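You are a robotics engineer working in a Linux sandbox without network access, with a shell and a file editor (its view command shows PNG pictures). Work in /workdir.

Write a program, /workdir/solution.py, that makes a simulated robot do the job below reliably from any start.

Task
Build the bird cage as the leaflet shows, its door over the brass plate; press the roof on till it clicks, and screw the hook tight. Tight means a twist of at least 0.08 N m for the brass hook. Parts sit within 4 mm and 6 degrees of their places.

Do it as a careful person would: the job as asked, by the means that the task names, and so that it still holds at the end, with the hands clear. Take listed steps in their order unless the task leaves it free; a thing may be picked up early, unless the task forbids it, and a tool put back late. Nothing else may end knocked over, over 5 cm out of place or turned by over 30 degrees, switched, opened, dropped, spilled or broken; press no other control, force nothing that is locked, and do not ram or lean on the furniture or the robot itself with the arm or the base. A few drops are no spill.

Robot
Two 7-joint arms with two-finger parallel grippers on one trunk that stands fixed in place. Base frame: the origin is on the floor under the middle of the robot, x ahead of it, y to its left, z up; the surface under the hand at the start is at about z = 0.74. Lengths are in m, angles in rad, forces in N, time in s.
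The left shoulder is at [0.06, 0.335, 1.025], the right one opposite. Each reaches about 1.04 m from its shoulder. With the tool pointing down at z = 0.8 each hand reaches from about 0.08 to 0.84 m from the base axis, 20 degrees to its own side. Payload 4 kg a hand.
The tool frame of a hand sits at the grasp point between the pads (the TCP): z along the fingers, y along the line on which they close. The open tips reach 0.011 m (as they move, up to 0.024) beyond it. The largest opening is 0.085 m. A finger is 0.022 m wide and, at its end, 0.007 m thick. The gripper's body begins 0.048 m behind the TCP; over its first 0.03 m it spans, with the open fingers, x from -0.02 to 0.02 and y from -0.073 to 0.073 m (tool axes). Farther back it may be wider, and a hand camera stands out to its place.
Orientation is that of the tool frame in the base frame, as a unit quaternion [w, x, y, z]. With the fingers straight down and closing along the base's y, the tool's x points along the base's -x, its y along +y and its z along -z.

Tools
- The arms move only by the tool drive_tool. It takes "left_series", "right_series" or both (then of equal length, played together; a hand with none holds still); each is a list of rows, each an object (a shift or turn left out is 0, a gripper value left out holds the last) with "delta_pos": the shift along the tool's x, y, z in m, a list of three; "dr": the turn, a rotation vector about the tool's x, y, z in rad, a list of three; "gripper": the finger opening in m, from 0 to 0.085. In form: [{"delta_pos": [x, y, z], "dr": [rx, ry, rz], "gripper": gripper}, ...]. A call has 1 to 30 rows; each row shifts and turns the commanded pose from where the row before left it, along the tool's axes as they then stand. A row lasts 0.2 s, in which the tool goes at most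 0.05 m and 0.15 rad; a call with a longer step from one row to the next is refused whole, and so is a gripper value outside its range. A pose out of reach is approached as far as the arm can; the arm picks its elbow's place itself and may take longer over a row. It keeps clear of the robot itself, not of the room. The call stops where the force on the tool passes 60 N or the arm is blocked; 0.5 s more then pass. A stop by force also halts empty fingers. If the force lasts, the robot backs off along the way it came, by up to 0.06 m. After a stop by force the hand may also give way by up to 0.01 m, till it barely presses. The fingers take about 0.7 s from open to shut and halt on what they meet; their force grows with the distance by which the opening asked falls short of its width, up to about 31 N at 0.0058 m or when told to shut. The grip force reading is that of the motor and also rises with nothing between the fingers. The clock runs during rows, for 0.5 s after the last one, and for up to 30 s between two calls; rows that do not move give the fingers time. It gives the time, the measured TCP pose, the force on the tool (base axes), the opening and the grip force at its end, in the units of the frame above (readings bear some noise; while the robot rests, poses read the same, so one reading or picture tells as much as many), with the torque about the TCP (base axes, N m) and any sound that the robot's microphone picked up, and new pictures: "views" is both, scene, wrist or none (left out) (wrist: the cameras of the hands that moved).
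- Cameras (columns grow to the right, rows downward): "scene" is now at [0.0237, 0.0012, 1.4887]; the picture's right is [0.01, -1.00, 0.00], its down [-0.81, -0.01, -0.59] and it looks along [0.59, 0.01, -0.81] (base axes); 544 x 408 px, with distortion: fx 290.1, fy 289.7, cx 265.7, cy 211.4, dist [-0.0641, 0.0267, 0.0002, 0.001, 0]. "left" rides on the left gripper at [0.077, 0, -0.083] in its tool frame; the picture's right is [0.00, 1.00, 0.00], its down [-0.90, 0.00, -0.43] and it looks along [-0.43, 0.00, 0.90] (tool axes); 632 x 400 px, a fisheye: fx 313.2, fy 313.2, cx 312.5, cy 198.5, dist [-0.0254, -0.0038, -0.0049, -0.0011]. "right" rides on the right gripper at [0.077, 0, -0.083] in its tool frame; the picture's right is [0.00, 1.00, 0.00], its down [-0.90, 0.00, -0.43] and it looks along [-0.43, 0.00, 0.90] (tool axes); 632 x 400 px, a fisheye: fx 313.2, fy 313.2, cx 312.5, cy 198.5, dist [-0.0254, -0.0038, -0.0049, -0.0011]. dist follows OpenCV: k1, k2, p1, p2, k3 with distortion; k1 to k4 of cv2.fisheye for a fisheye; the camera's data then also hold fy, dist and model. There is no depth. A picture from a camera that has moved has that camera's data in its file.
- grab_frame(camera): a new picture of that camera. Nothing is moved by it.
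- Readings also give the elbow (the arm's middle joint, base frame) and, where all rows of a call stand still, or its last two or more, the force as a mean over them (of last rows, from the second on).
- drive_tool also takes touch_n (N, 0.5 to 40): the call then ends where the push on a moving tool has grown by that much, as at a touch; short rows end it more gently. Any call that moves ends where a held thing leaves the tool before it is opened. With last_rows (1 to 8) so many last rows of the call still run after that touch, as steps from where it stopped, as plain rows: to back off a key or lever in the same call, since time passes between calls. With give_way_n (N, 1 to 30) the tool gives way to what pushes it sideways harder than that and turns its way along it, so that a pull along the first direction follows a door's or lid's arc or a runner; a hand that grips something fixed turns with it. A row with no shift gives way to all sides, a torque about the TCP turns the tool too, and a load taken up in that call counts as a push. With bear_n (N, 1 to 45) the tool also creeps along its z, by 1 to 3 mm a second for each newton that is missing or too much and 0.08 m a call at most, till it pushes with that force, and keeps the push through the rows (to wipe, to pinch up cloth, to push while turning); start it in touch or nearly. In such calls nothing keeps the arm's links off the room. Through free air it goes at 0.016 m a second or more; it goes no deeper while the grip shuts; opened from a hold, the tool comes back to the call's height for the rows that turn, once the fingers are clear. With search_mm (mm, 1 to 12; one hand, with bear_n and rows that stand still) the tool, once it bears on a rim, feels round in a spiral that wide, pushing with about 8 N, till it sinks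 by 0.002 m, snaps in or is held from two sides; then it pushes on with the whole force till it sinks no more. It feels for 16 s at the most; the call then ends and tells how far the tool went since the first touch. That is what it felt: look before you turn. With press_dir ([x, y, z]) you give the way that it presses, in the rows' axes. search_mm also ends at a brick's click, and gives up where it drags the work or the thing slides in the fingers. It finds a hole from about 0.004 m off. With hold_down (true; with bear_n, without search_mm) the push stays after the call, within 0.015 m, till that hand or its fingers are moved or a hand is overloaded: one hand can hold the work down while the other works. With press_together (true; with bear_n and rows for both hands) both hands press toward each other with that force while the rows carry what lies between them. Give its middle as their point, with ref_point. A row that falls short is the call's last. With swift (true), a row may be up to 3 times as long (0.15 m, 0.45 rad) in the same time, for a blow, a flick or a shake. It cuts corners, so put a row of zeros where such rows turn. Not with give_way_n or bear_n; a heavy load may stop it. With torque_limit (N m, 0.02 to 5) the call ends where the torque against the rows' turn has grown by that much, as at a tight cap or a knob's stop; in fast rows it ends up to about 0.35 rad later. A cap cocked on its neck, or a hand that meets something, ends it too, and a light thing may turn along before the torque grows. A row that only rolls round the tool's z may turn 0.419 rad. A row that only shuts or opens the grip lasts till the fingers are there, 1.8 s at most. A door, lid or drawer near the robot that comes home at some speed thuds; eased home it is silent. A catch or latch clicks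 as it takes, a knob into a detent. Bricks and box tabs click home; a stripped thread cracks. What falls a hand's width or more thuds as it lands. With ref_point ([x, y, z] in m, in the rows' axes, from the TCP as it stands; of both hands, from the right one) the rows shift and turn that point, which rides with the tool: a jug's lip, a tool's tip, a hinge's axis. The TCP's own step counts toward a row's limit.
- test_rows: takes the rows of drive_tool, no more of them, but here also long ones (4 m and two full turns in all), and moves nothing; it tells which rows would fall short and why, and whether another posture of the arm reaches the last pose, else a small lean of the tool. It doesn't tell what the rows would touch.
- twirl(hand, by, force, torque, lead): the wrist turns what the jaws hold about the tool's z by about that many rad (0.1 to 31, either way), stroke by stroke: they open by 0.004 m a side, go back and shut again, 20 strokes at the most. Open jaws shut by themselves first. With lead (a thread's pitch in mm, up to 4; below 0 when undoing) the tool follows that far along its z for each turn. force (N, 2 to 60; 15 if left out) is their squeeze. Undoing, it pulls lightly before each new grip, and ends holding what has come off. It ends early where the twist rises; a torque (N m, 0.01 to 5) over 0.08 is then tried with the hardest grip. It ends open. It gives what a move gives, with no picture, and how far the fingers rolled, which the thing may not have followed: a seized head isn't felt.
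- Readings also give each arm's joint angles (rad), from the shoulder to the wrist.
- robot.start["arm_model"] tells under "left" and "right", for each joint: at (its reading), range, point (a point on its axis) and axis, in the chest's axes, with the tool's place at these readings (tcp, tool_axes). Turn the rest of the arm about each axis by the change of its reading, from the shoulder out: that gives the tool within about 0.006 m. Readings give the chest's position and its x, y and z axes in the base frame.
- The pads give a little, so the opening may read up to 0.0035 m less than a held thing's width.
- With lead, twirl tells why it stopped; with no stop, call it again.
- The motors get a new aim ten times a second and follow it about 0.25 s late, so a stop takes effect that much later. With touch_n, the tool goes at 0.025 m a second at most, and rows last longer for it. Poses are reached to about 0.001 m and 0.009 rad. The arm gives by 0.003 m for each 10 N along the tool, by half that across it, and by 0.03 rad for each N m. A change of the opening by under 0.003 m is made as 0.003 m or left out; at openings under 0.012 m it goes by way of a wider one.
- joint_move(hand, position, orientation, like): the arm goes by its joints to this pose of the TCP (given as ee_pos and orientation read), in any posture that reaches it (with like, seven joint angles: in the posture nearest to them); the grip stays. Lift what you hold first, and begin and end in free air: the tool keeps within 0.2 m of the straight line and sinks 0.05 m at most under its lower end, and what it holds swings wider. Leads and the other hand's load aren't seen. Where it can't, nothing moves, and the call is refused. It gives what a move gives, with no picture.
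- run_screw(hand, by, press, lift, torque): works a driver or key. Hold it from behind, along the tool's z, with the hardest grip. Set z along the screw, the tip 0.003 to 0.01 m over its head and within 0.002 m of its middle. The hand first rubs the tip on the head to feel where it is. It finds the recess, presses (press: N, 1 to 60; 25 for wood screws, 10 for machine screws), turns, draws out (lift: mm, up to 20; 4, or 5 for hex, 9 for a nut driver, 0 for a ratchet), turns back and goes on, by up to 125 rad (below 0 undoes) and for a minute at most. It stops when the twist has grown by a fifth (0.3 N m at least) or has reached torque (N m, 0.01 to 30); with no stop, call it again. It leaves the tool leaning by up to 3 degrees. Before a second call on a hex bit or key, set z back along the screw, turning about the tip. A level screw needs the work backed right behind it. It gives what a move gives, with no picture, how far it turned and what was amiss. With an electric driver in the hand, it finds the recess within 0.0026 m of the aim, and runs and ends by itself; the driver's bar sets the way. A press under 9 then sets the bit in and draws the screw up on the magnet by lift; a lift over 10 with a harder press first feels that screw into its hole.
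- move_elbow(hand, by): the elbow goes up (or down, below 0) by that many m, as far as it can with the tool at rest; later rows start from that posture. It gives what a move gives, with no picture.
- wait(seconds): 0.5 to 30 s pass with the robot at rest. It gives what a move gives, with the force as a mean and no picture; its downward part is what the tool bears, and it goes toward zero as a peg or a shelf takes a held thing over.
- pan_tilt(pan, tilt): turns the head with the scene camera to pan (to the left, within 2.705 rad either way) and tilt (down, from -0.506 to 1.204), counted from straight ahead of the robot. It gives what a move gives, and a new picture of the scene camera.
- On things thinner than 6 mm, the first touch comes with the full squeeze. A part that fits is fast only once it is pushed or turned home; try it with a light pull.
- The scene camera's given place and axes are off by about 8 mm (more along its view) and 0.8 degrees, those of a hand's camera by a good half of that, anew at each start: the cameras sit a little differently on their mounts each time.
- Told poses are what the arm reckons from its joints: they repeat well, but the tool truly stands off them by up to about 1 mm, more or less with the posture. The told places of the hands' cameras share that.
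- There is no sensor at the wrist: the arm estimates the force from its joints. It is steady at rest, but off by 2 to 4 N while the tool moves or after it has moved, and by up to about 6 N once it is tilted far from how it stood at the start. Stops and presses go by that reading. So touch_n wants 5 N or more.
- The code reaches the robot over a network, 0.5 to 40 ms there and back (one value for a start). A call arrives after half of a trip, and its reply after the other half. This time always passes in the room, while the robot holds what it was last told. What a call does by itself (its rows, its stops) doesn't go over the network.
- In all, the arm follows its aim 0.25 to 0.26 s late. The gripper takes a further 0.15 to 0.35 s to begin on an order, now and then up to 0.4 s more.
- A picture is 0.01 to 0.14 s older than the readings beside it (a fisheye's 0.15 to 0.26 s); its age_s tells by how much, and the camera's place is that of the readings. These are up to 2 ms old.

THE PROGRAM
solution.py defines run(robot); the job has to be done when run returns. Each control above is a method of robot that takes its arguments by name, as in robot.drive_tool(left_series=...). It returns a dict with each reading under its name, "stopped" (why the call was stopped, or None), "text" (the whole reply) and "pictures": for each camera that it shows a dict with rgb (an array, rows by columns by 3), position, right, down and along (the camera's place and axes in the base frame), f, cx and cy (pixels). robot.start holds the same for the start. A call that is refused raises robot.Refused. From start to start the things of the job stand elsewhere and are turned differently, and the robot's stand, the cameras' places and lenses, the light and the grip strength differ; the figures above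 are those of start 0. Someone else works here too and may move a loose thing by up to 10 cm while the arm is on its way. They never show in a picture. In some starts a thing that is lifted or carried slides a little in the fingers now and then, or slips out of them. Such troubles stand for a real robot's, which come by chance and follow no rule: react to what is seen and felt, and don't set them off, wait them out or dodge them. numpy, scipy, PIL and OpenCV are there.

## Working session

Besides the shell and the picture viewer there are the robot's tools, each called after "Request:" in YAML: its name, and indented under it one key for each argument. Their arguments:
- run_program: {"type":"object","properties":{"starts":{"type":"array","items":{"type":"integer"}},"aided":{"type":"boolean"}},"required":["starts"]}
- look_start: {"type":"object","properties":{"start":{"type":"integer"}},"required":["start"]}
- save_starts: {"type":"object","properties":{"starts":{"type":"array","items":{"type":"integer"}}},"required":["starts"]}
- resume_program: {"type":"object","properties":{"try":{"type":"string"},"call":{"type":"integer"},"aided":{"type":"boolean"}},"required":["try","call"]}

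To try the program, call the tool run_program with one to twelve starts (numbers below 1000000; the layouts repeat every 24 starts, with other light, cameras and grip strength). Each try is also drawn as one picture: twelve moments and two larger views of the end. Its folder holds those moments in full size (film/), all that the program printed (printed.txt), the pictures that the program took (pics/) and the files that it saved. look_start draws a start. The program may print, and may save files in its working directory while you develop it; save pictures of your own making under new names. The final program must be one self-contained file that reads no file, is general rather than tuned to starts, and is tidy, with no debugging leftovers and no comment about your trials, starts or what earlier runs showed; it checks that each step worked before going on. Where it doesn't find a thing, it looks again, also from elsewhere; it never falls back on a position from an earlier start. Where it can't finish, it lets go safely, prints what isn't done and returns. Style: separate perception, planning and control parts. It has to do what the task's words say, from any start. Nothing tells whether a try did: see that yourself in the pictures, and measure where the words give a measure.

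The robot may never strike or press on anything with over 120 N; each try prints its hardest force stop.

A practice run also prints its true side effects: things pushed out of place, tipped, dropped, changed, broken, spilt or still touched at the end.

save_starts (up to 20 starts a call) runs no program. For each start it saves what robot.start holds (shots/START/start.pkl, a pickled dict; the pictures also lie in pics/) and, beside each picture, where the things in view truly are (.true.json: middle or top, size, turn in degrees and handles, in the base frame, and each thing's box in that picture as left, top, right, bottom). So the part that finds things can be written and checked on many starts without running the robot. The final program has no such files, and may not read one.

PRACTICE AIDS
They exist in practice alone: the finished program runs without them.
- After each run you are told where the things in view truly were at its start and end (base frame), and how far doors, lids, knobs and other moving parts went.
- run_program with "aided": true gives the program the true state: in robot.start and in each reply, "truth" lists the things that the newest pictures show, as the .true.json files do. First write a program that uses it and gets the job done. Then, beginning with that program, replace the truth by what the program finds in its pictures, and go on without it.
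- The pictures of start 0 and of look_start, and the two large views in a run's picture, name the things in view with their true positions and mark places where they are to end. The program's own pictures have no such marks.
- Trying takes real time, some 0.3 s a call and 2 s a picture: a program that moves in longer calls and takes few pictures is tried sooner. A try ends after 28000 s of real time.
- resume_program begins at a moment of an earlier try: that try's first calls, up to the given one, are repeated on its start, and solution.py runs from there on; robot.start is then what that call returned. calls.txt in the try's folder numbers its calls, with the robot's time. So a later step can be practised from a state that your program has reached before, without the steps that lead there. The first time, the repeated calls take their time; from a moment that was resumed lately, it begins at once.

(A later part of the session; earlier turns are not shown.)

```bash
cd /workdir; cat src/20_vision.py src/25_search.py
```

```text
# ======================================================================================
# Perception: pictures, and the fitting of shapes to their edges
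# ======================================================================================

# The hand camera as told, in the tool frame.
MOUNT = shift(0.0772, 0, -0.0832) @ turn("y", -25.45) @ turn("z", 90)


def spread(*mm_and_degrees):
    """How far a pose may be off, along and about its own x, y and z; 0 holds it fixed."""
    return np.array(mm_and_degrees, float) * [MM, MM, MM, DEG, DEG, DEG]


ARM_ERROR = spread(0.7, 0.7, 0.7, 0.12, 0.12, 0.12)
MOUNT_ERROR = spread(3.5, 3.5, 6.5, 0.4, 0.4, 0.4)
NOWHERE = shift(z=-20)      # the pose of what has not been found: out of every sight and way


class Thing:
    """A shape at a pose."""

    def __init__(self, name, shape, pose=NOWHERE):
        self.name, self.shape, self.pose = name, shape, pose


class Group(Thing):
    """Things that are fitted as one body, about a pose of its own."""

    def __init__(self, members, pose):
        self.members = {member: inverse(pose) @ member.pose for member in members}
        solids = [solid._replace(pose=place @ solid.pose)
                  for member, place in self.members.items() for solid in member.shape.solids]
        super().__init__(members[0].name, Shape(solids, members[0].shape.spacing), pose)

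    def commit(self):
        for member, place in self.members.items():
            member.pose = self.pose @ place


class Camera:
    """What is learnt about one camera: its mounting error and its colour cast."""

    def __init__(self, name):
        self.name = name
        self.pose = np.eye(4)
        self.grey = None


class Picture:
    """One picture. Its pose is the error of the arm that carried the camera."""

    def __init__(self, data, camera, opening):
        self.data, self.camera = data, camera
        self.rgb = data["rgb"].astype(np.float32)
        u, _, vt = np.linalg.svd(np.array([data["right"], data["down"], data["along"]]).T)
        self.told = shift(*data["position"])
        self.told[:3, :3] = u @ vt
        self.pose = np.eye(4)
        self.pads = hand_shape(round(opening, 4))

    @property
    def carrier(self):
        return self.told @ self.pose

    @property
    def tool(self):
        return self.carrier @ inverse(MOUNT)

    @property
    def view(self):
        return self.carrier @ self.camera.pose

    def _bent(self, angle):
        """The fisheye lens: how far from the picture's middle an angle of sight falls, in focal lengths."""
        k, square = self.data["dist"], np.minimum(angle, 1.2) ** 2
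        return angle * (1 + square * (k[0] + square * (k[1] + square * (k[2] + square * k[3]))))

    def project(self, points):
        """Pixel positions of points, and which of them lie in the picture."""
        x, y, z = np.moveaxis(apply(inverse(self.view), points), -1, 0)
        data, radius = self.data, np.hypot(x, y) + 1e-12
        angle = np.arctan2(radius, z)
        scale = self._bent(angle) / radius
        pixels = np.stack([data["f"] * x * scale + data["cx"], data["fy"] * y * scale + data["cy"]], -1)
        height, width = self.rgb.shape[:2]
        inside = (angle < 1.02) & (pixels > 3).all(-1) & (pixels < (width - 4, height - 4)).all(-1)
        return pixels, inside

    def rays(self, step):
        """The direction of sight of every step-th pixel, as rows by columns."""
        data = self.data
        v, u = np.mgrid[:self.rgb.shape[0]:step, :self.rgb.shape[1]:step]
        flat = np.dstack([(u - data["cx"]) / data["f"], (v - data["cy"]) / data["fy"]])
        angles = np.linspace(0, 1.2, 100)
        angle = np.interp(np.linalg.norm(flat, axis=2, keepdims=True), self._bent(angles), angles)
        return np.dstack([unit(flat) * np.sin(angle), np.cos(angle)]) @ self.view[:3, :3].T

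    def sample(self, pixels):
        pixels = np.clip(pixels, -10, 2000).astype(np.float32)
        return cv2.remap(self.rgb, pixels, None, cv2.INTER_CUBIC, borderMode=cv2.BORDER_REPLICATE)

    def tones(self, colours):
        """Colours in the terms of MATERIALS. A camera's first picture, a view of the whole table, sets its grey."""
        if self.camera.grey is None:
            self.camera.grey = self._table_grey()
        return raw_tones(colours) - self.camera.grey

    def _table_grey(self):
        x, y = np.meshgrid(np.arange(0.44, 1.0, 0.006), np.arange(-0.58, 0.54, 0.006))
        pixels, inside = self.project(np.dstack([x, y, np.full_like(x, TABLE_Z)]))
        tones = raw_tones(self.sample(pixels))[inside]
        grey = np.array([4.4, -0.15, 0.08], np.float32)
        for width in (0.3, 0.2, 0.12, 0.1):
            alike = abs(tones[:, 1:] - grey[1:]).max(1) < width
            if alike.sum() > 300:
                grey = np.median(tones[alike], 0)
        return grey


def raw_tones(colours):
    r, g, b = np.moveaxis(np.log(np.maximum(colours, 0) + 6), -1, 0)
    return np.stack([0.3 * r + 0.55 * g + 0.15 * b, r - b, g - r], -1)


def likeness(tones, colours):
    """0 to 1: how well tones agree with rows of COLOURS. In shadow, colours say less."""
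    off = (tones - colours[..., :3]) / colours[..., 3:]
    shade = np.maximum(-off[..., 0], 0)
    return np.exp(-0.5 * ((off[..., 0] + 0.6 * shade) ** 2 + (off[..., 1:] ** 2).sum(-1) / (1 + 0.7 * shade ** 2)))


def first_hits(things, eye, rays):
    """Depth, material and face normal of what each ray meets first."""
    depth = np.full(len(rays), 10.0)
    material = np.full(len(rays), MATERIAL["unknown"])
    normal = np.zeros((len(rays), 3))
    for thing in things:
        shape = thing.shape
        start, ways = apply(inverse(thing.pose), eye), rays @ thing.pose[:3, :3] + 1e-12
        a, b = (shape.low - start) / ways, (shape.high - start) / ways
        entry = np.maximum(np.minimum(a, b).max(1), 0)
        near = np.flatnonzero((entry < np.maximum(a, b).min(1)) & (entry < depth))
        if len(near):
            distance, solid, face = shape.cast(start, ways[near])
            hit = distance < depth[near]
            depth[near[hit]] = distance[hit]
            material[near[hit]] = shape.materials[solid[hit]]
            normal[near[hit]] = face[hit] @ thing.pose[:3, :3].T
    return depth, material, normal


class Trace:
    """The edges of one thing that one picture should show, and the evidence across each."""
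    STEP = 0.5
    SHAPE_ERROR = 0.6 * MM

    def __init__(self, picture, thing, scenery, reach, coarse):
        self.picture, self.thing = picture, thing
        self._select(scenery)
        if len(self.points):
            self._scan(reach, np.clip(0.22 / self.distance, 1, 4)[:, None] if coarse else 1)

    def _select(self, scenery):
        picture, pose = self.picture, self.thing.pose
        eye = picture.view[:3, 3]
        local, tangent = self.thing.shape.edges(apply(inverse(pose), eye))
        points, tangent = apply(pose, local), tangent @ pose[:3, :3].T
        across = np.cross(unit(points - eye), tangent)
        keep = picture.project(points)[1] & (np.linalg.norm(across, axis=1) > 0.25)
        local, points, tangent, across = local[keep], points[keep], tangent[keep], unit(across[keep])
        distance = np.linalg.norm(points - eye, axis=1)
        steps = np.array([-1.8, -0.03, 0.03, 1.8])[:, None, None] / picture.data["f"]
        rays = unit(unit(points - eye) + steps * across).reshape(-1, 3)
        depth, material, normal = (a.reshape(4, len(points), *a.shape[1:]) for a in first_hits(scenery, eye, rays))

        def same_face(i, j):
            return (material[i] == material[j]) & (np.linalg.norm(abs(normal[i]) - abs(normal[j]), axis=1) < 0.3)

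        keep = abs(depth[1:3].min(0) - distance) < 1.5 * MM
        keep &= same_face(0, 1) & same_face(2, 3) & ~same_face(1, 2)
        keep &= (material != MATERIAL["hand"]).all(0) & (depth.min(0) > distance - 12 * MM)
        self.points, self.sides = local[keep], material[1:3, keep]
        self.tangent, self.across, self.distance = tangent[keep], across[keep], distance[keep]
        self.grain = np.clip(self.SHAPE_ERROR * picture.data["f"] / self.distance, 1, 2)       # pixels

    def _scan(self, reach, stride):
        """Looks across each edge, as far as reach times stride pixels."""
        picture, points = self.picture, apply(self.thing.pose, self.points)
        self.pixels = picture.project(points)[0]
        along = unit(picture.project(points + 1e-4 * self.tangent)[0] - self.pixels)
        normal = along[:, ::-1] * (1, -1)
        side = picture.project(points + 1e-4 * self.across)[0] - self.pixels
        normal *= np.sign((normal * side).sum(1))[:, None]
        self.normal = normal / stride
        offsets = np.arange(-reach - 2, reach + 2.01, self.STEP)
        lines = self.pixels[:, None] + offsets[:, None] * (normal * stride)[:, None]
        colours = np.mean([picture.sample(lines + k * along[:, None]) for k in (-2, -1, 0, 1, 2)], 0)
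        self.offsets = offsets[4:-4]
        slope = np.linalg.norm(colours[:, 2:] - colours[:, :-2], axis=2)
        before, slope, after = slope[:, 2:-4], slope[:, 3:-3], slope[:, 4:-2]
        peak = (slope >= before) & (slope > after)
        self.places = self.offsets + self.STEP * peak * (after - before) / (2 * (2 * slope - before - after) + 1e-6)
        tones = picture.tones(colours)
        plausible = [0.12 + likeness(tones[:, part], COLOURS[materials][:, None]) ** 0.5
                     for part, materials in zip((slice(1, -7), slice(7, -1)), self.sides)]
        contrast = (slope / (0.14 * colours[:, 4:-4].mean(2) + 6)) ** 2
        self.evidence = peak * contrast / (1 + contrast) * plausible[0] * plausible[1]

    def linearise(self):
        """Where each edge lies across its scan line now, and how that changes as it moves."""
        points = apply(self.thing.pose, self.points)
        moved = points + 1e-5 * np.vstack([np.zeros(3), np.eye(3)])[:, None]
        offsets = ((self.picture.project(moved)[0] - self.pixels) * self.normal).sum(2)
        return points, offsets[0], (offsets[1:] - offsets[0]).T / 1e-5


class Fit:
    """Adjusts the poses of things, cameras and pictures till the shapes' edges meet those seen.

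    free maps each of them to its spread; targets are the things whose edges are used.
    """
    NOISE = 1.0     # pixels; more than one edge point's error, as neighbours err alike

    def __init__(self, pictures, targets, scenery, free, fingers=False):
        self.pictures, self.targets, self.free, self.fingers = pictures, targets, free, fingers
        self.scenery = [thing for thing in scenery if thing not in targets] + targets
        self.prior = {item: item.pose for item in free}
        self.scale = np.concatenate(list(free.values()))
        self.state = np.zeros(len(self.scale))
        self.traces, self.found = [], []
        self.information = np.eye(len(self.scale))

    def _set(self, state):
        self.state = state
        for item, six in zip(self.free, (state * self.scale).reshape(-1, 6)):
            item.pose = self.prior[item] @ twist(six)

    def _trace(self, targets, reach, coarse=False):
        self.traces = []
        for picture in self.pictures:
            hand = [Thing("pads", picture.pads, picture.tool)]
            for thing in targets + (hand if self.fingers else []):
                trace = Trace(picture, thing, self.scenery + hand, reach, coarse and thing in targets)
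                if len(trace.points):
                    self.traces.append(trace)

    def _linearise(self):
        offsets, rows = [], []
        for trace in self.traces:
            picture, riding = trace.picture, trace.thing not in self.targets
            if riding:
                trace.thing.pose = picture.tool
            points, offset, gradient = trace.linearise()
            movers = {trace.thing: (trace.thing.pose, 1), picture.camera: (picture.view, -1)}
            if not riding:
                movers[picture] = (picture.carrier, -1)
            block = np.zeros((len(points), len(self.free), 6))
            for index, item in enumerate(self.free):
                if item in movers:
                    pose, sign = movers[item]
                    axes = (pose @ inverse(item.pose) @ self.prior[item])[:3, :3]
                    block[:, index] = sign * np.c_[gradient @ axes, np.cross(points - pose[:3, 3], gradient) @ axes]
            offsets.append(offset)
            rows.append(block.reshape(len(points), -1) * self.scale)
        return np.concatenate(offsets), np.vstack(rows)

    def search(self, reach=14):
        """Draws many poses from the spreads and narrows down on those with most evidence for the first target."""
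        self._trace(self.targets[:1], reach, coarse=True)
        if not self.traces:
            return self
        offsets, rows = self._linearise()
        evidence = np.vstack([trace.evidence for trace in self.traces])
        some = slice(None, None, len(rows) // 400 + 1)
        offsets, rows, evidence = offsets[some], rows[some], evidence[some]
        chance = np.random.default_rng(0)
        draws = self.state + 1.2 * chance.standard_normal((3000, len(self.state))) * (self.scale > 0)
        draws[0] = self.state
        for blur in (reach / 5, reach / 7, reach / 10, 1.0, 0.7):
            smooth = gaussian_filter1d(evidence, blur / Trace.STEP, axis=1, mode="constant")
            smooth = np.log(0.15 + smooth * 2.5 * blur / Trace.STEP)
            smooth = np.pad(smooth - smooth.mean(1, keepdims=True), ((0, 0), (1, 1)))
            bins = np.rint((offsets + (draws - self.state) @ rows.T + reach) / Trace.STEP).astype(int) + 1
            score = smooth[np.arange(len(rows)), np.clip(bins, 0, smooth.shape[1] - 1)].sum(1)
            best = draws[np.argsort(2 * (draws ** 2).sum(1) - score)[:40]]
            steps = best[chance.integers(40, size=1500)] - best[chance.integers(40, size=1500)]
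            draws = np.vstack([best, best[chance.integers(40, size=1500)] + steps * chance.random((1500, 1))])
        self._set(best[0])
        return self

    def refine(self, widths=(2.0, 1.5, 1.0)):
        """Least squares on the nearest good edges, taken from ever narrower bands."""
        for band in (widths, (0.8, 0.7, 0.6)):
            self._trace(self.targets, math.ceil(4 * band[0]))
            if not self.traces:
                break
            evidence = np.vstack([trace.evidence for trace in self.traces])
            places = np.vstack([trace.places for trace in self.traces])
            grain = np.concatenate([trace.grain for trace in self.traces])
            for width in np.repeat(band, 2):
                offsets, rows = self._linearise()
                misses = places - offsets[:, None]
                weights = evidence * np.exp(-0.5 * (misses / (width * grain[:, None])) ** 2)
                best = np.arange(len(rows)), weights.argmax(1)
                miss, weight = misses[best], weights[best] / self.NOISE ** 2
                self.information = rows.T @ (rows * weight[:, None]) + np.eye(len(self.state))
                self._set(self.state + np.linalg.solve(self.information, rows.T @ (weight * miss) - self.state))
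            hits = (abs(miss) < grain) & (evidence[best] > 0.2)
            self.found = np.split(hits, np.cumsum([len(trace.points) for trace in self.traces])[:-1])
        return self

    def support(self, thing, picture=None):
        """The share of a thing's edges against other materials that was found where it should be."""
        hits = [found[trace.sides[0] != trace.sides[1]] for trace, found in zip(self.traces, self.found)
                if trace.thing is thing and picture in (None, trace.picture)]
        hits = np.concatenate(hits + [np.zeros(5, bool)])
        return hits.mean()

    def best_support(self, thing):
        return max(self.support(thing, picture) for picture in self.pictures)


# ======================================================================================
# Perception: searching the whole table by colour
# ======================================================================================

class Chart:
    """Views from above, at any height, of how well the pictures' colours suit each material."""
    CELL = 0.003
    LEVEL = 0.008
    X, Y = np.meshgrid(np.arange(0.25, 1.06, CELL), np.arange(-0.76, 0.74, CELL), indexing="ij")
    RIM = 55        # cells around the part of the table that is searched
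    UNSEEN = -0.15  # the log odds of a place that no picture shows

    def __init__(self, pictures, known):
        self.odds = {picture: np.where(self._clear(picture, known), self._odds(picture), np.float32(self.UNSEEN))
                     for picture in pictures}
        self.layers = {}

    @staticmethod
    def _odds(picture):
        """Log odds at each pixel: of each material against the bare table, and of the table against the rest."""
        tones = picture.tones(cv2.GaussianBlur(picture.rgb, (0, 0), 0.6))
        likely = np.array([likeness(tones, colour) for colour in COLOURS]) + 0.1
        table = likely[MATERIAL["table"]]
        odds = likely / np.maximum(table, 0.35)
        odds[[MATERIAL["table"], MATERIAL["hollow"]]] = table / np.maximum(table, likely[MATERIAL["china"]].clip(0.35))
        return np.log(odds).astype(np.float32)

    @staticmethod
    def _clear(picture, known):
        """1 where a pixel shows the table or what stands on it, 0 where it shows the hand or a known thing."""
        a, b = (angles.ravel() for angles in np.meshgrid(np.arange(-1.1, 1.1, 0.02), np.arange(-0.7, 0.7, 0.02)))
        rays = np.c_[np.sin(a) * np.cos(b), np.sin(b), np.cos(a) * np.cos(b)] @ picture.view[:3, :3].T
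        eye = picture.view[:3, 3]
        blocks = [Thing("hand", picture.pads, picture.tool)] + [thing for thing in known if thing.shape is not TABLE]
        clear = np.ones(picture.rgb.shape[:2], np.float32)
        for pixel in picture.project(eye + rays[first_hits(blocks, eye, rays)[0] < 2])[0]:
            cv2.circle(clear, np.rint(pixel).astype(int).tolist(), 8, 0, -1)
        return clear

    def layer(self, material, level):
        if (material, level) not in self.layers:
            points = np.dstack([self.X, self.Y, np.full_like(self.X, TABLE_Z + level * self.LEVEL)])
            total, weights = 0.3 * self.UNSEEN, 0.3
            for picture, odds in self.odds.items():
                if (picture, level) not in self.layers:
                    pixels, inside = picture.project(points)
                    weight = inside * unit(picture.view[:3, 3] - points)[..., 2] ** 4
                    self.layers[picture, level] = np.clip(pixels, -10, 2000).astype(np.float32), weight.astype(np.float32)
                pixels, weight = self.layers[picture, level]
                total = total + weight * cv2.remap(odds[material], pixels, None, cv2.INTER_LINEAR)
                weights = weights + weight
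            layer = total / weights
            self.layers[material, level] = (layer + cv2.dilate(layer, np.ones((3, 3)))) / 2
        return self.layers[material, level]

    def _template(self, shape):
        """Points on a shape's top and on the table around it, about as many of each kind."""
        x, y = np.meshgrid(*(np.arange(shape.low[i] - 0.013, shape.high[i] + 0.014, 2 * MM) for i in (0, 1)))
        eye = np.array([0, 0, 9.0])
        rays = unit(np.c_[x.ravel(), y.ravel(), np.zeros(x.size)] - eye)
        depth, material, _ = first_hits([Thing("sought", shape, np.eye(4))], eye, rays)
        bare = material == MATERIAL["unknown"]
        points = eye + rays * np.where(bare, 9 / -rays[:, 2], depth)[:, None]
        material[bare] = MATERIAL["table"]
        hollow = material == MATERIAL["hollow"]
        points[hollow, 2] = np.median(points[~bare & ~hollow, 2])
        near, far = (cv2.dilate((~bare).reshape(x.shape).astype(np.uint8), np.ones((k, k))).ravel() for k in (5, 15))
        kinds = np.c_[material, np.rint(points[:, 2] / self.LEVEL).astype(int)]
        usable = ~bare | (far > near)
        chance, chosen = np.random.default_rng(0), []
        for kind in np.unique(kinds[usable], axis=0):
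            members = np.flatnonzero(usable & (kinds == kind).all(1))
            chosen += list(chance.choice(members, min(int(2 * math.sqrt(len(members))), 80, len(members)), replace=False))
        return points[chosen, :2], kinds[chosen]

    def places(self, shape, yaws):
        """Yields the upright poses at which the colours suit the shape, the best first."""
        points, kinds = self._template(shape)
        rim, (rows, columns) = self.RIM, self.X.shape
        scores = np.zeros((len(yaws), rows - 2 * rim, columns - 2 * rim), np.float32)
        for score, yaw in zip(scores, yaws):
            cells = np.rint(points @ turn("z", yaw)[:2, :2].T / self.CELL).astype(int).clip(-rim, rim) + rim
            for (i, j), kind in zip(cells, kinds):
                score += self.layer(*kind)[i:i + score.shape[0], j:j + score.shape[1]]
        x, y = self.X[rim:-rim, rim:-rim], self.Y[rim:-rim, rim:-rim]
        while True:
            k, i, j = np.unravel_index(scores.argmax(), scores.shape)
            yield upright(x[i, j], y[i, j], TABLE_Z, yaws[k])
            alike = abs((np.array(yaws) - yaws[k] + 180) % 360 - 180) < 10
            scores[alike[:, None, None] & (np.hypot(x - x[i, j], y - y[i, j]) < 0.016)] = -np.inf


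class Strays:
    """The space over the table, marked where the pictures show a shape's colours that no known thing accounts for."""
    CELL = 0.004
    LOW, HIGH = np.array([0.38, -0.64, TABLE_Z - 0.008]), np.array([0.98, 0.58, TABLE_Z + 0.25])

    def __init__(self, shape, pictures, known):
        self.shape = shape
        cells = np.stack(np.meshgrid(*(np.arange(a, b, self.CELL) for a, b in zip(self.LOW, self.HIGH)), indexing="ij"), -1)
        total, views = np.zeros((2, *cells.shape[:3]), np.float32)
        for picture in pictures:
            odds, depth = self._odds(picture, known)
            for points, slab_total, slab_views in zip(cells, total, views):
                pixels, inside = picture.project(points)
                u, v = np.rint(pixels[inside]).astype(int).T
                clear = np.linalg.norm(points[inside] - picture.view[:3, 3], axis=1) < depth[v // 2, u // 2] + 2 * MM
                slab_total[inside] += clear * odds[v, u]
                slab_views[inside] += clear
        self.odds = (total - 1.5) / (views + 1.5)

    def _odds(self, picture, known):
        """At each pixel, the log odds of the shape's materials against those expected there, and the depth expected."""
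        rays = picture.rays(2)
        depth, material, _ = first_hits(known + [Thing("hand", picture.pads, picture.tool)],
                                        picture.view[:3, 3], rays.reshape(-1, 3))
        tones, material = picture.tones(cv2.GaussianBlur(picture.rgb, (0, 0), 0.6)), material.reshape(rays.shape[:2])
        own = np.max([likeness(tones, COLOURS[index]) for index in set(self.shape.materials) - {MATERIAL["hollow"]}], 0)
        expected = np.zeros_like(own)
        for index in np.unique(material):
            there = cv2.resize(cv2.dilate((material == index).astype(np.uint8), np.ones((3, 3))), own.shape[::-1])
            expected = np.maximum(expected, there * likeness(tones, COLOURS[index]))
        return np.log((own + 0.1) / (expected + 0.1)), depth.reshape(material.shape)

    def places(self, count):
        """The poses, turned any way, at which the shape covers most of what is marked, the best first."""
        chance, points = np.random.default_rng(0), self.shape.filling(160)
        middle = points.mean(0)
        points = points - middle
        radius = np.linalg.norm(points, axis=1).max()

        def scores(volume, turns, spots):
            cells = np.rint((points @ turns.as_matrix().transpose(0, 2, 1) + spots[:, None] - self.LOW) / self.CELL)
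            return volume.take(np.ravel_multi_index(cells.astype(int).transpose(2, 0, 1), volume.shape, "clip")).mean(1)

        # Many poses start with one of their points on a marked cell. They climb by chance steps; the worse ones drop out.
        marked = np.maximum(self.odds, 0).ravel().astype(float) ** 2 + 1e-9
        seeds = np.transpose(np.unravel_index(chance.choice(marked.size, 20000, p=marked / marked.sum()), self.odds.shape))
        turns = Rotation.random(len(seeds), random_state=0)
        spots = self.LOW + seeds * self.CELL - turns.apply(points[chance.integers(len(points), size=len(seeds))])
        for keep, stride in ((5000, 0.16), (1500, 0.1), (600, 0.05), (400, 0.025)):
            step = stride * (radius + 0.02)
            volume = gaussian_filter(np.maximum(self.odds, -1), 0.4 * step / self.CELL)
            best = np.argsort(-scores(volume, turns, spots))[:keep]
            turns, spots = turns[best], spots[best]
            score = scores(volume, turns, spots)
            for _ in range(30):
                shifts, spins = chance.normal(0, step, (2, keep, 3)) * chance.random((2, keep, 1))
                new_turns = Rotation.from_rotvec(spins / radius) * turns
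                new_score = scores(volume, new_turns, spots + shifts)
                better = (new_score > score)[:, None]
                turns = Rotation.from_quat(np.where(better, new_turns.as_quat(), turns.as_quat()))
                spots, score = spots + better * shifts, np.maximum(score, new_score)
        poses = []
        for index in np.argsort(-score):
            pose = twist(np.r_[spots[index], turns[index].as_rotvec()])
            if all(np.linalg.norm((pose - other)[:3, 3]) > 0.012 or pose[:3, 2] @ other[:3, 2] < 0.9 for other in poses):
                poses.append(pose)
                self.score = getattr(self, 'score', []) + [score[index]]
        return [pose @ shift(*-middle) for pose in poses[:count]]
```

```bash
cd /workdir; cat src/30_scene.py src/40_reach.py
```

```text
# ======================================================================================
# Perception: the things on the table
# ======================================================================================

ROUGH = spread(7, 7, 0, 0, 0, 4)
FINE = spread(2, 2, 0, 0, 0, 1.2)
LOOSE = spread(1.5, 1.5, 1.5, 1.2, 1.2, 1.2)        # more play than this marks a way in which a part can slip
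POOR_FIT, GOOD_FIT, SURE_FIT = 0.25, 0.4, 0.6      # shares of a thing's edges that are found
# Guesses at a part's slide in the fingers: how far down (mm), the widening of its play, the reach of the
# search (pixels) and the support needed.
SLIDES = [(0, 1, 14, POOR_FIT), (0, 2.5, 22, GOOD_FIT), (7, 2, 18, GOOD_FIT), (15, 2, 18, GOOD_FIT)]

# The yaws at which each shape is sought, counted from its last one.
YAWS = {FRAME: range(-44, 45, 4), PAN: range(-45, 45, 5), ROOF: range(-44, 45, 4), RACK: range(-180, 180, 4),
        PERCH_HOLDER: range(-90, 90, 5), DOOR_HOLDER: range(-180, 180, 6), CUP: [0]}


def arm_errors(pictures):
    return {picture: ARM_ERROR for picture in pictures}


class Scene:
    """All things of the job, as last seen."""

    def __init__(self):
        self.frame = Thing("cage frame", FRAME)
        self.pan = Thing("floor pan", PAN)
        self.rack = Thing("grille rack", RACK)
        self.front = Thing("front grille", FRONT_GRILLE)
        self.sides = [Thing(f"{which} side grille", SIDE_GRILLE) for which in ("first", "second")]
        self.back = Thing("back grille", BACK_GRILLE)
        self.cups = [Thing(f"{which} seed cup", CUP) for which in ("first", "second")]
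        self.perch = Thing("perch", PERCH)
        self.perch_holder = Thing("perch holder", PERCH_HOLDER)
        self.door = Thing("sliding door", DOOR)
        self.door_holder = Thing("door holder", DOOR_HOLDER)
        self.roof = Thing("roof", ROOF)
        self.hook = Thing("hook", HOOK)
        self.table = Thing("table", TABLE, np.eye(4))
        grilles = [self.front, *self.sides, self.back]
        self.things = [self.frame, self.pan, self.roof, self.rack, *grilles, self.perch_holder, self.perch,
                       self.door_holder, self.door, self.hook, *self.cups]
        places = {self.perch: shift(z=0.032), self.door: shift(-0.025, 0, SHELF),
                  self.hook: shift(0.045, 0, SHELF) @ turn("z", 90),
                  **{grille: shift(0, slot, SHELF) for grille, slot in zip(grilles, SLOTS)}}
        for part, place in places.items():
            part.pose = NOWHERE @ place
        # The parts that each holder has in it, and how far they may shift there.
        self.holders = {self.frame: [], self.rack: grilles, self.perch_holder: [self.perch],
                        self.door_holder: [self.door, self.hook]}
        self.slack = {self.frame: spread(1, 1, 0, 0, 0, 1), self.rack: spread(4, 0.6, 0, 1.2, 0, 0.3),
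                      self.perch_holder: spread(4, 0.7, 0, 0, 0, 0.5), self.door_holder: spread(2, 1, 0, 1.5, 0, 2)}

    def company(self, thing):
        """The thing with its holder and all else that is in that holder, the holder first."""
        for holder, parts in self.holders.items():
            if thing is holder or thing in parts:
                return [holder, *parts]
        return [thing]

    def put_in(self, part, holder):
        """Notes that a part now belongs with this holder; with itself, that it is on its own."""
        for parts in self.holders.values():
            if part in parts:
                parts.remove(part)
        if holder is not part:
            self.holders[holder].append(part)

    def scenery(self, without=()):
        return [thing for thing in self.things + [self.table] if thing not in without]

    def adjust(self, members, pictures, play, enough=GOOD_FIT):
        """Refits things that stand together. Returns whether they were seen there."""
        group = Group(members, members[0].pose)
        fit = Fit(pictures, [group], self.scenery(members), {group: play, **arm_errors(pictures)}).search().refine()
        seen = fit.best_support(group) > enough
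        if seen:
            group.commit()
        return seen

    def settle(self, holder, pictures):
        """Refits a holder's parts one by one, then the holder. Returns those of them that were seen."""
        plays = {**{part: self.slack[holder] for part in self.holders[holder]}, holder: FINE}
        return [thing for thing, play in plays.items() if self.adjust([thing], pictures, play)]

    def relocate(self, thing, pictures, play):
        """Refits a thing near where it was; one in a holder with that holder first. Returns whether it was seen."""
        members = self.company(thing)
        if len(members) == 1:
            return self.adjust(members, pictures, play)
        return self.adjust(members, pictures, play, POOR_FIT) and thing in self.settle(members[0], pictures)

    def find(self, thing, pictures):
        """Searches the table for a thing, with all that it holds. Returns those of them that were found."""
        members = self.company(thing)
        group, scenery = Group(members, thing.pose), self.scenery(members)
        yaws = np.add(YAWS[thing.shape], yaw_of(thing.pose))
        best, found = SURE_FIT if len(members) == 1 else GOOD_FIT, None
        for group.pose in itertools.islice(Chart(pictures, scenery).places(group.shape, yaws), 5):
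            near = sorted(pictures, key=lambda picture: np.linalg.norm((picture.view - group.pose)[:2, 3]))[:2]
            fit = Fit(near, [group], scenery, {group: ROUGH, **arm_errors(near)}).search().refine()
            if fit.support(group) > best:
                best, found = fit.support(group), (group.pose, near)
        if found is None:
            return []
        group.pose, near = found
        group.commit()
        return members if len(members) == 1 or thing is self.frame else self.settle(thing, near)

    def take_stock(self, pictures):
        """Finds everything anew. Returns the things that are not seen."""
        seen = []
        for thing in self.things:
            if thing is self.company(thing)[0] and thing.shape in YAWS:
                seen += self.find(thing, pictures)
        return [thing for thing in self.things if thing not in seen]

    def face_plate(self, pictures):
        """Turns the frame's pose so that its brass plate lies where the most brass is seen."""
        def brass(pose, picture):
            pixels, inside = picture.project(apply(pose, PLATE))
            return np.mean(inside * likeness(picture.tones(picture.sample(pixels[None]))[0], COLOURS[MATERIAL["brass"]]))

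        self.frame.pose = max((self.frame.pose @ turn("z", yaw) for yaw in QUARTERS),
                              key=lambda pose: sum(brass(pose, picture) ** 2 for picture in pictures))

    @staticmethod
    def calibrate_on_pads(pictures):
        """Fits the hand cameras' mounting errors to the finger pads."""
        for camera in {picture.camera: None for picture in pictures}:
            own = [picture for picture in pictures if picture.camera is camera]
            camera.pose = np.eye(4)
            Fit(own, [], [], {camera: MOUNT_ERROR}, fingers=True).search(40).search(24).search(10).refine()

    def calibrate_on_frame(self, pictures):
        """Fits the mounting errors to the pads and the frame at once. Returns whether all pictures agree."""
        Fit(pictures, [self.frame], self.scenery(), {self.frame: ROUGH}).search().refine()
        free = {self.frame: ROUGH, **{picture.camera: MOUNT_ERROR for picture in pictures}, **arm_errors(pictures)}
        fit = Fit(pictures, [self.frame], self.scenery(), free, fingers=True).refine((3, 2, 1.5)).refine()
        return all(fit.support(self.frame, picture) > GOOD_FIT for picture in pictures)

    def refit_cage(self, pictures, hands):
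        """Refits the frame, which may slide, and moves its parts along. Returns whether it was seen."""
        cage = Group(self.company(self.frame), self.frame.pose)
        free = {self.frame: FINE, **arm_errors(pictures)}
        seen = Fit(pictures, [self.frame], self.scenery() + hands, free).search().refine().best_support(self.frame)
        if seen > POOR_FIT:
            cage.pose = self.frame.pose
        cage.commit()
        return seen > POOR_FIT

    def sight(self, part, pivot, play, pictures, hands, receivers=None):
        """Fits a part that may have moved about pivot. Returns whether it was seen.

        With receivers (the parts that it goes into, with their play) it is fitted against the cage.
        """
        held = Group([part], pivot)
        cage = {} if receivers is None else {self.frame: 0 * FINE, **receivers}
        best, found = -1, None
        for sag, widening, reach, enough in SLIDES:
            held.pose = raised(pivot, -sag * MM)
            free = {held: play * np.where(play > LOOSE, widening, 1), **arm_errors(pictures), **cage}
            fit = Fit(pictures, [held, *cage], self.scenery([part]) + hands, free).search(reach).refine()
            if fit.best_support(held) > enough and fit.support(held) > best + 0.07:
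                best, found = fit.support(held), held.pose
            if best > 0.7:
                break
        if found is not None:
            held.pose = found
            held.commit()
        return found is not None


# ======================================================================================
# Planning: what the arms can reach
# ======================================================================================

SIGN = {"left": 1, "right": -1}
UPPER_ARM, FOREARM, WRIST = 0.4208, 0.3144, 0.3095
WRIST_LIMITS = np.array([3.054, 2.042, 3.054])
SWIVELS = np.arange(-40, 51, 10) * DEG      # of the elbow about the shoulder-wrist line, from straight up
ROOM = {"left": 0.47, "right": 0.53}        # a wrist farther out comes near to the railing or the wall
TOO_HARD = 30.0
TRAVEL_Z = 1.03

Posture = namedtuple("Posture", "strain joints elbow")


def shoulder(side):
    return np.array([0.06, 0.335 * SIGN[side], 1.025])


def wrist_of(poses):
    return poses[..., :3, 3] - WRIST * poses[..., :3, 2]


def posture(side, poses):
    """The easiest way to hold the arm through a path: its strain, first joints and elbows."""
    poses = np.reshape(poses, (-1, 4, 4))
    line = wrist_of(poses) - shoulder(side)
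    span = np.linalg.norm(line, axis=1, keepdims=True)
    if span.max() > UPPER_ARM + FOREARM - 0.003 or span.min() < 0.255:
        return Posture(np.inf, None, None)
    line = line / span
    above = unit(UP - line * line[:, 2:])
    outward = np.cross(above, line) * SIGN[side]
    along = (UPPER_ARM ** 2 - FOREARM ** 2 + span ** 2) / (2 * span)
    swivel = SWIVELS[:, None, None]
    upper = along * line + np.sqrt(UPPER_ARM ** 2 - along ** 2) * (np.cos(swivel) * above + np.sin(swivel) * outward)
    fore = unit(span * line - upper)
    hinge = unit(np.cross(upper, fore))
    hand = np.stack([np.cross(hinge, fore), hinge, fore], -2) @ (poses[:, :3, :3] * (-1, -1, 1))
    wrists = np.array([np.stack([np.arctan2(flip * hand[..., 1, 2], flip * hand[..., 0, 2]),
                                 flip * np.arccos(np.clip(hand[..., 2, 2], -1, 1)),
                                 np.arctan2(flip * hand[..., 2, 1], -flip * hand[..., 2, 0])], -1)
                       for flip in (1, -1)])
    elbows = shoulder(side) + upper
    margin = (WRIST_LIMITS - abs(np.unwrap(wrists, axis=2))).min((2, 3))
    strain = ((SWIVELS / 0.7) ** 2 + (wrists[..., 0] ** 2).max(2) / 4
              + (np.maximum(0.45 - margin, 0) / 0.12) ** 2 + np.where(margin < 0.08, np.inf, 0)
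              + (np.maximum(0.3 - abs(wrists[..., 1]).min(2), 0) / 0.12) ** 2
              + (np.maximum(abs(elbows[..., 1]).max(1) - 0.48, 0) / 0.03) ** 2
              + (max((wrist_of(poses)[:, 1] * SIGN[side]).max() - ROOM[side], 0) / 0.008) ** 2
              + (max(span.max() - 0.70, 0) / 0.012) ** 2 + (max(0.30 - span.min(), 0) / 0.02) ** 2)
    flip, best = np.unravel_index(strain.argmin(), strain.shape)
    joints = np.r_[shoulder_joints(unit(upper[best, 0]), fore[best, 0], line[0]), wrists[flip, best, 0]]
    joints[::2] *= SIGN[side] * np.array([-1, 1, 1, 1])
    return Posture(strain[flip, best], joints, elbows[best])


def shoulder_joints(upper, fore, heading):
    lean = 1 if upper[:2] @ heading[:2] >= 0 else -1
    first, second = math.atan2(lean * upper[1], lean * upper[0]), lean * math.acos(upper[2])
    x, y, z = fore @ (turn("z", first / DEG) @ turn("y", second / DEG))[:3, :3]
    return first, second, math.atan2(y, x), math.acos(z)


def line_path(start, end, step=0.04, angle=7.0, long_way=False):
    """Poses along a straight way, without its start. The long way turns the other way round."""
    six = untwist(inverse(start) @ end)
    degrees = np.linalg.norm(six[3:]) / DEG
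    if long_way:
        six[3:] *= 1 - 360 / degrees
        degrees = 360 - degrees
    count = max(1, math.ceil(np.linalg.norm(six[:3]) / step), math.ceil(degrees / angle))
    shares = np.arange(1, count + 1)[:, None] / count
    steps = np.tile(np.eye(4), (count, 1, 1))
    steps[:, :3, 3], steps[:, :3, :3] = shares * six[:3], Rotation.from_rotvec(shares * six[3:]).as_matrix()
    return list(start @ steps)


def path_through(poses, step=0.04, angle=7.0):
    return [pose for a, b in zip(poses, poses[1:]) for pose in line_path(a, b, step, angle)]


def drawn_in(side, pose):
    """The pose, moved level toward the shoulder till it is within easy reach."""
    line = wrist_of(pose) - shoulder(side)
    allowed = math.sqrt(max(0.712 ** 2 - line[2] ** 2, 0))
    return shift(*line[:2] * (min(allowed / np.linalg.norm(line[:2]), 1) - 1)) @ pose


def lofted(side, pose):
    """The pose, lifted clear of all that stands on the table."""
    return drawn_in(side, raised(pose, max(TRAVEL_Z - pose[2, 3], 0)))


def viewpoint(target, azimuth, elevation, distance, roll=0):
    """The tool pose whose camera looks at target along a heading, tipped down by elevation."""
    camera = (shift(*target) @ turn("z", azimuth) @ turn("y", 90 + elevation)
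              @ turn("z", roll - 90) @ shift(z=-distance))
    return camera @ inverse(MOUNT)
```

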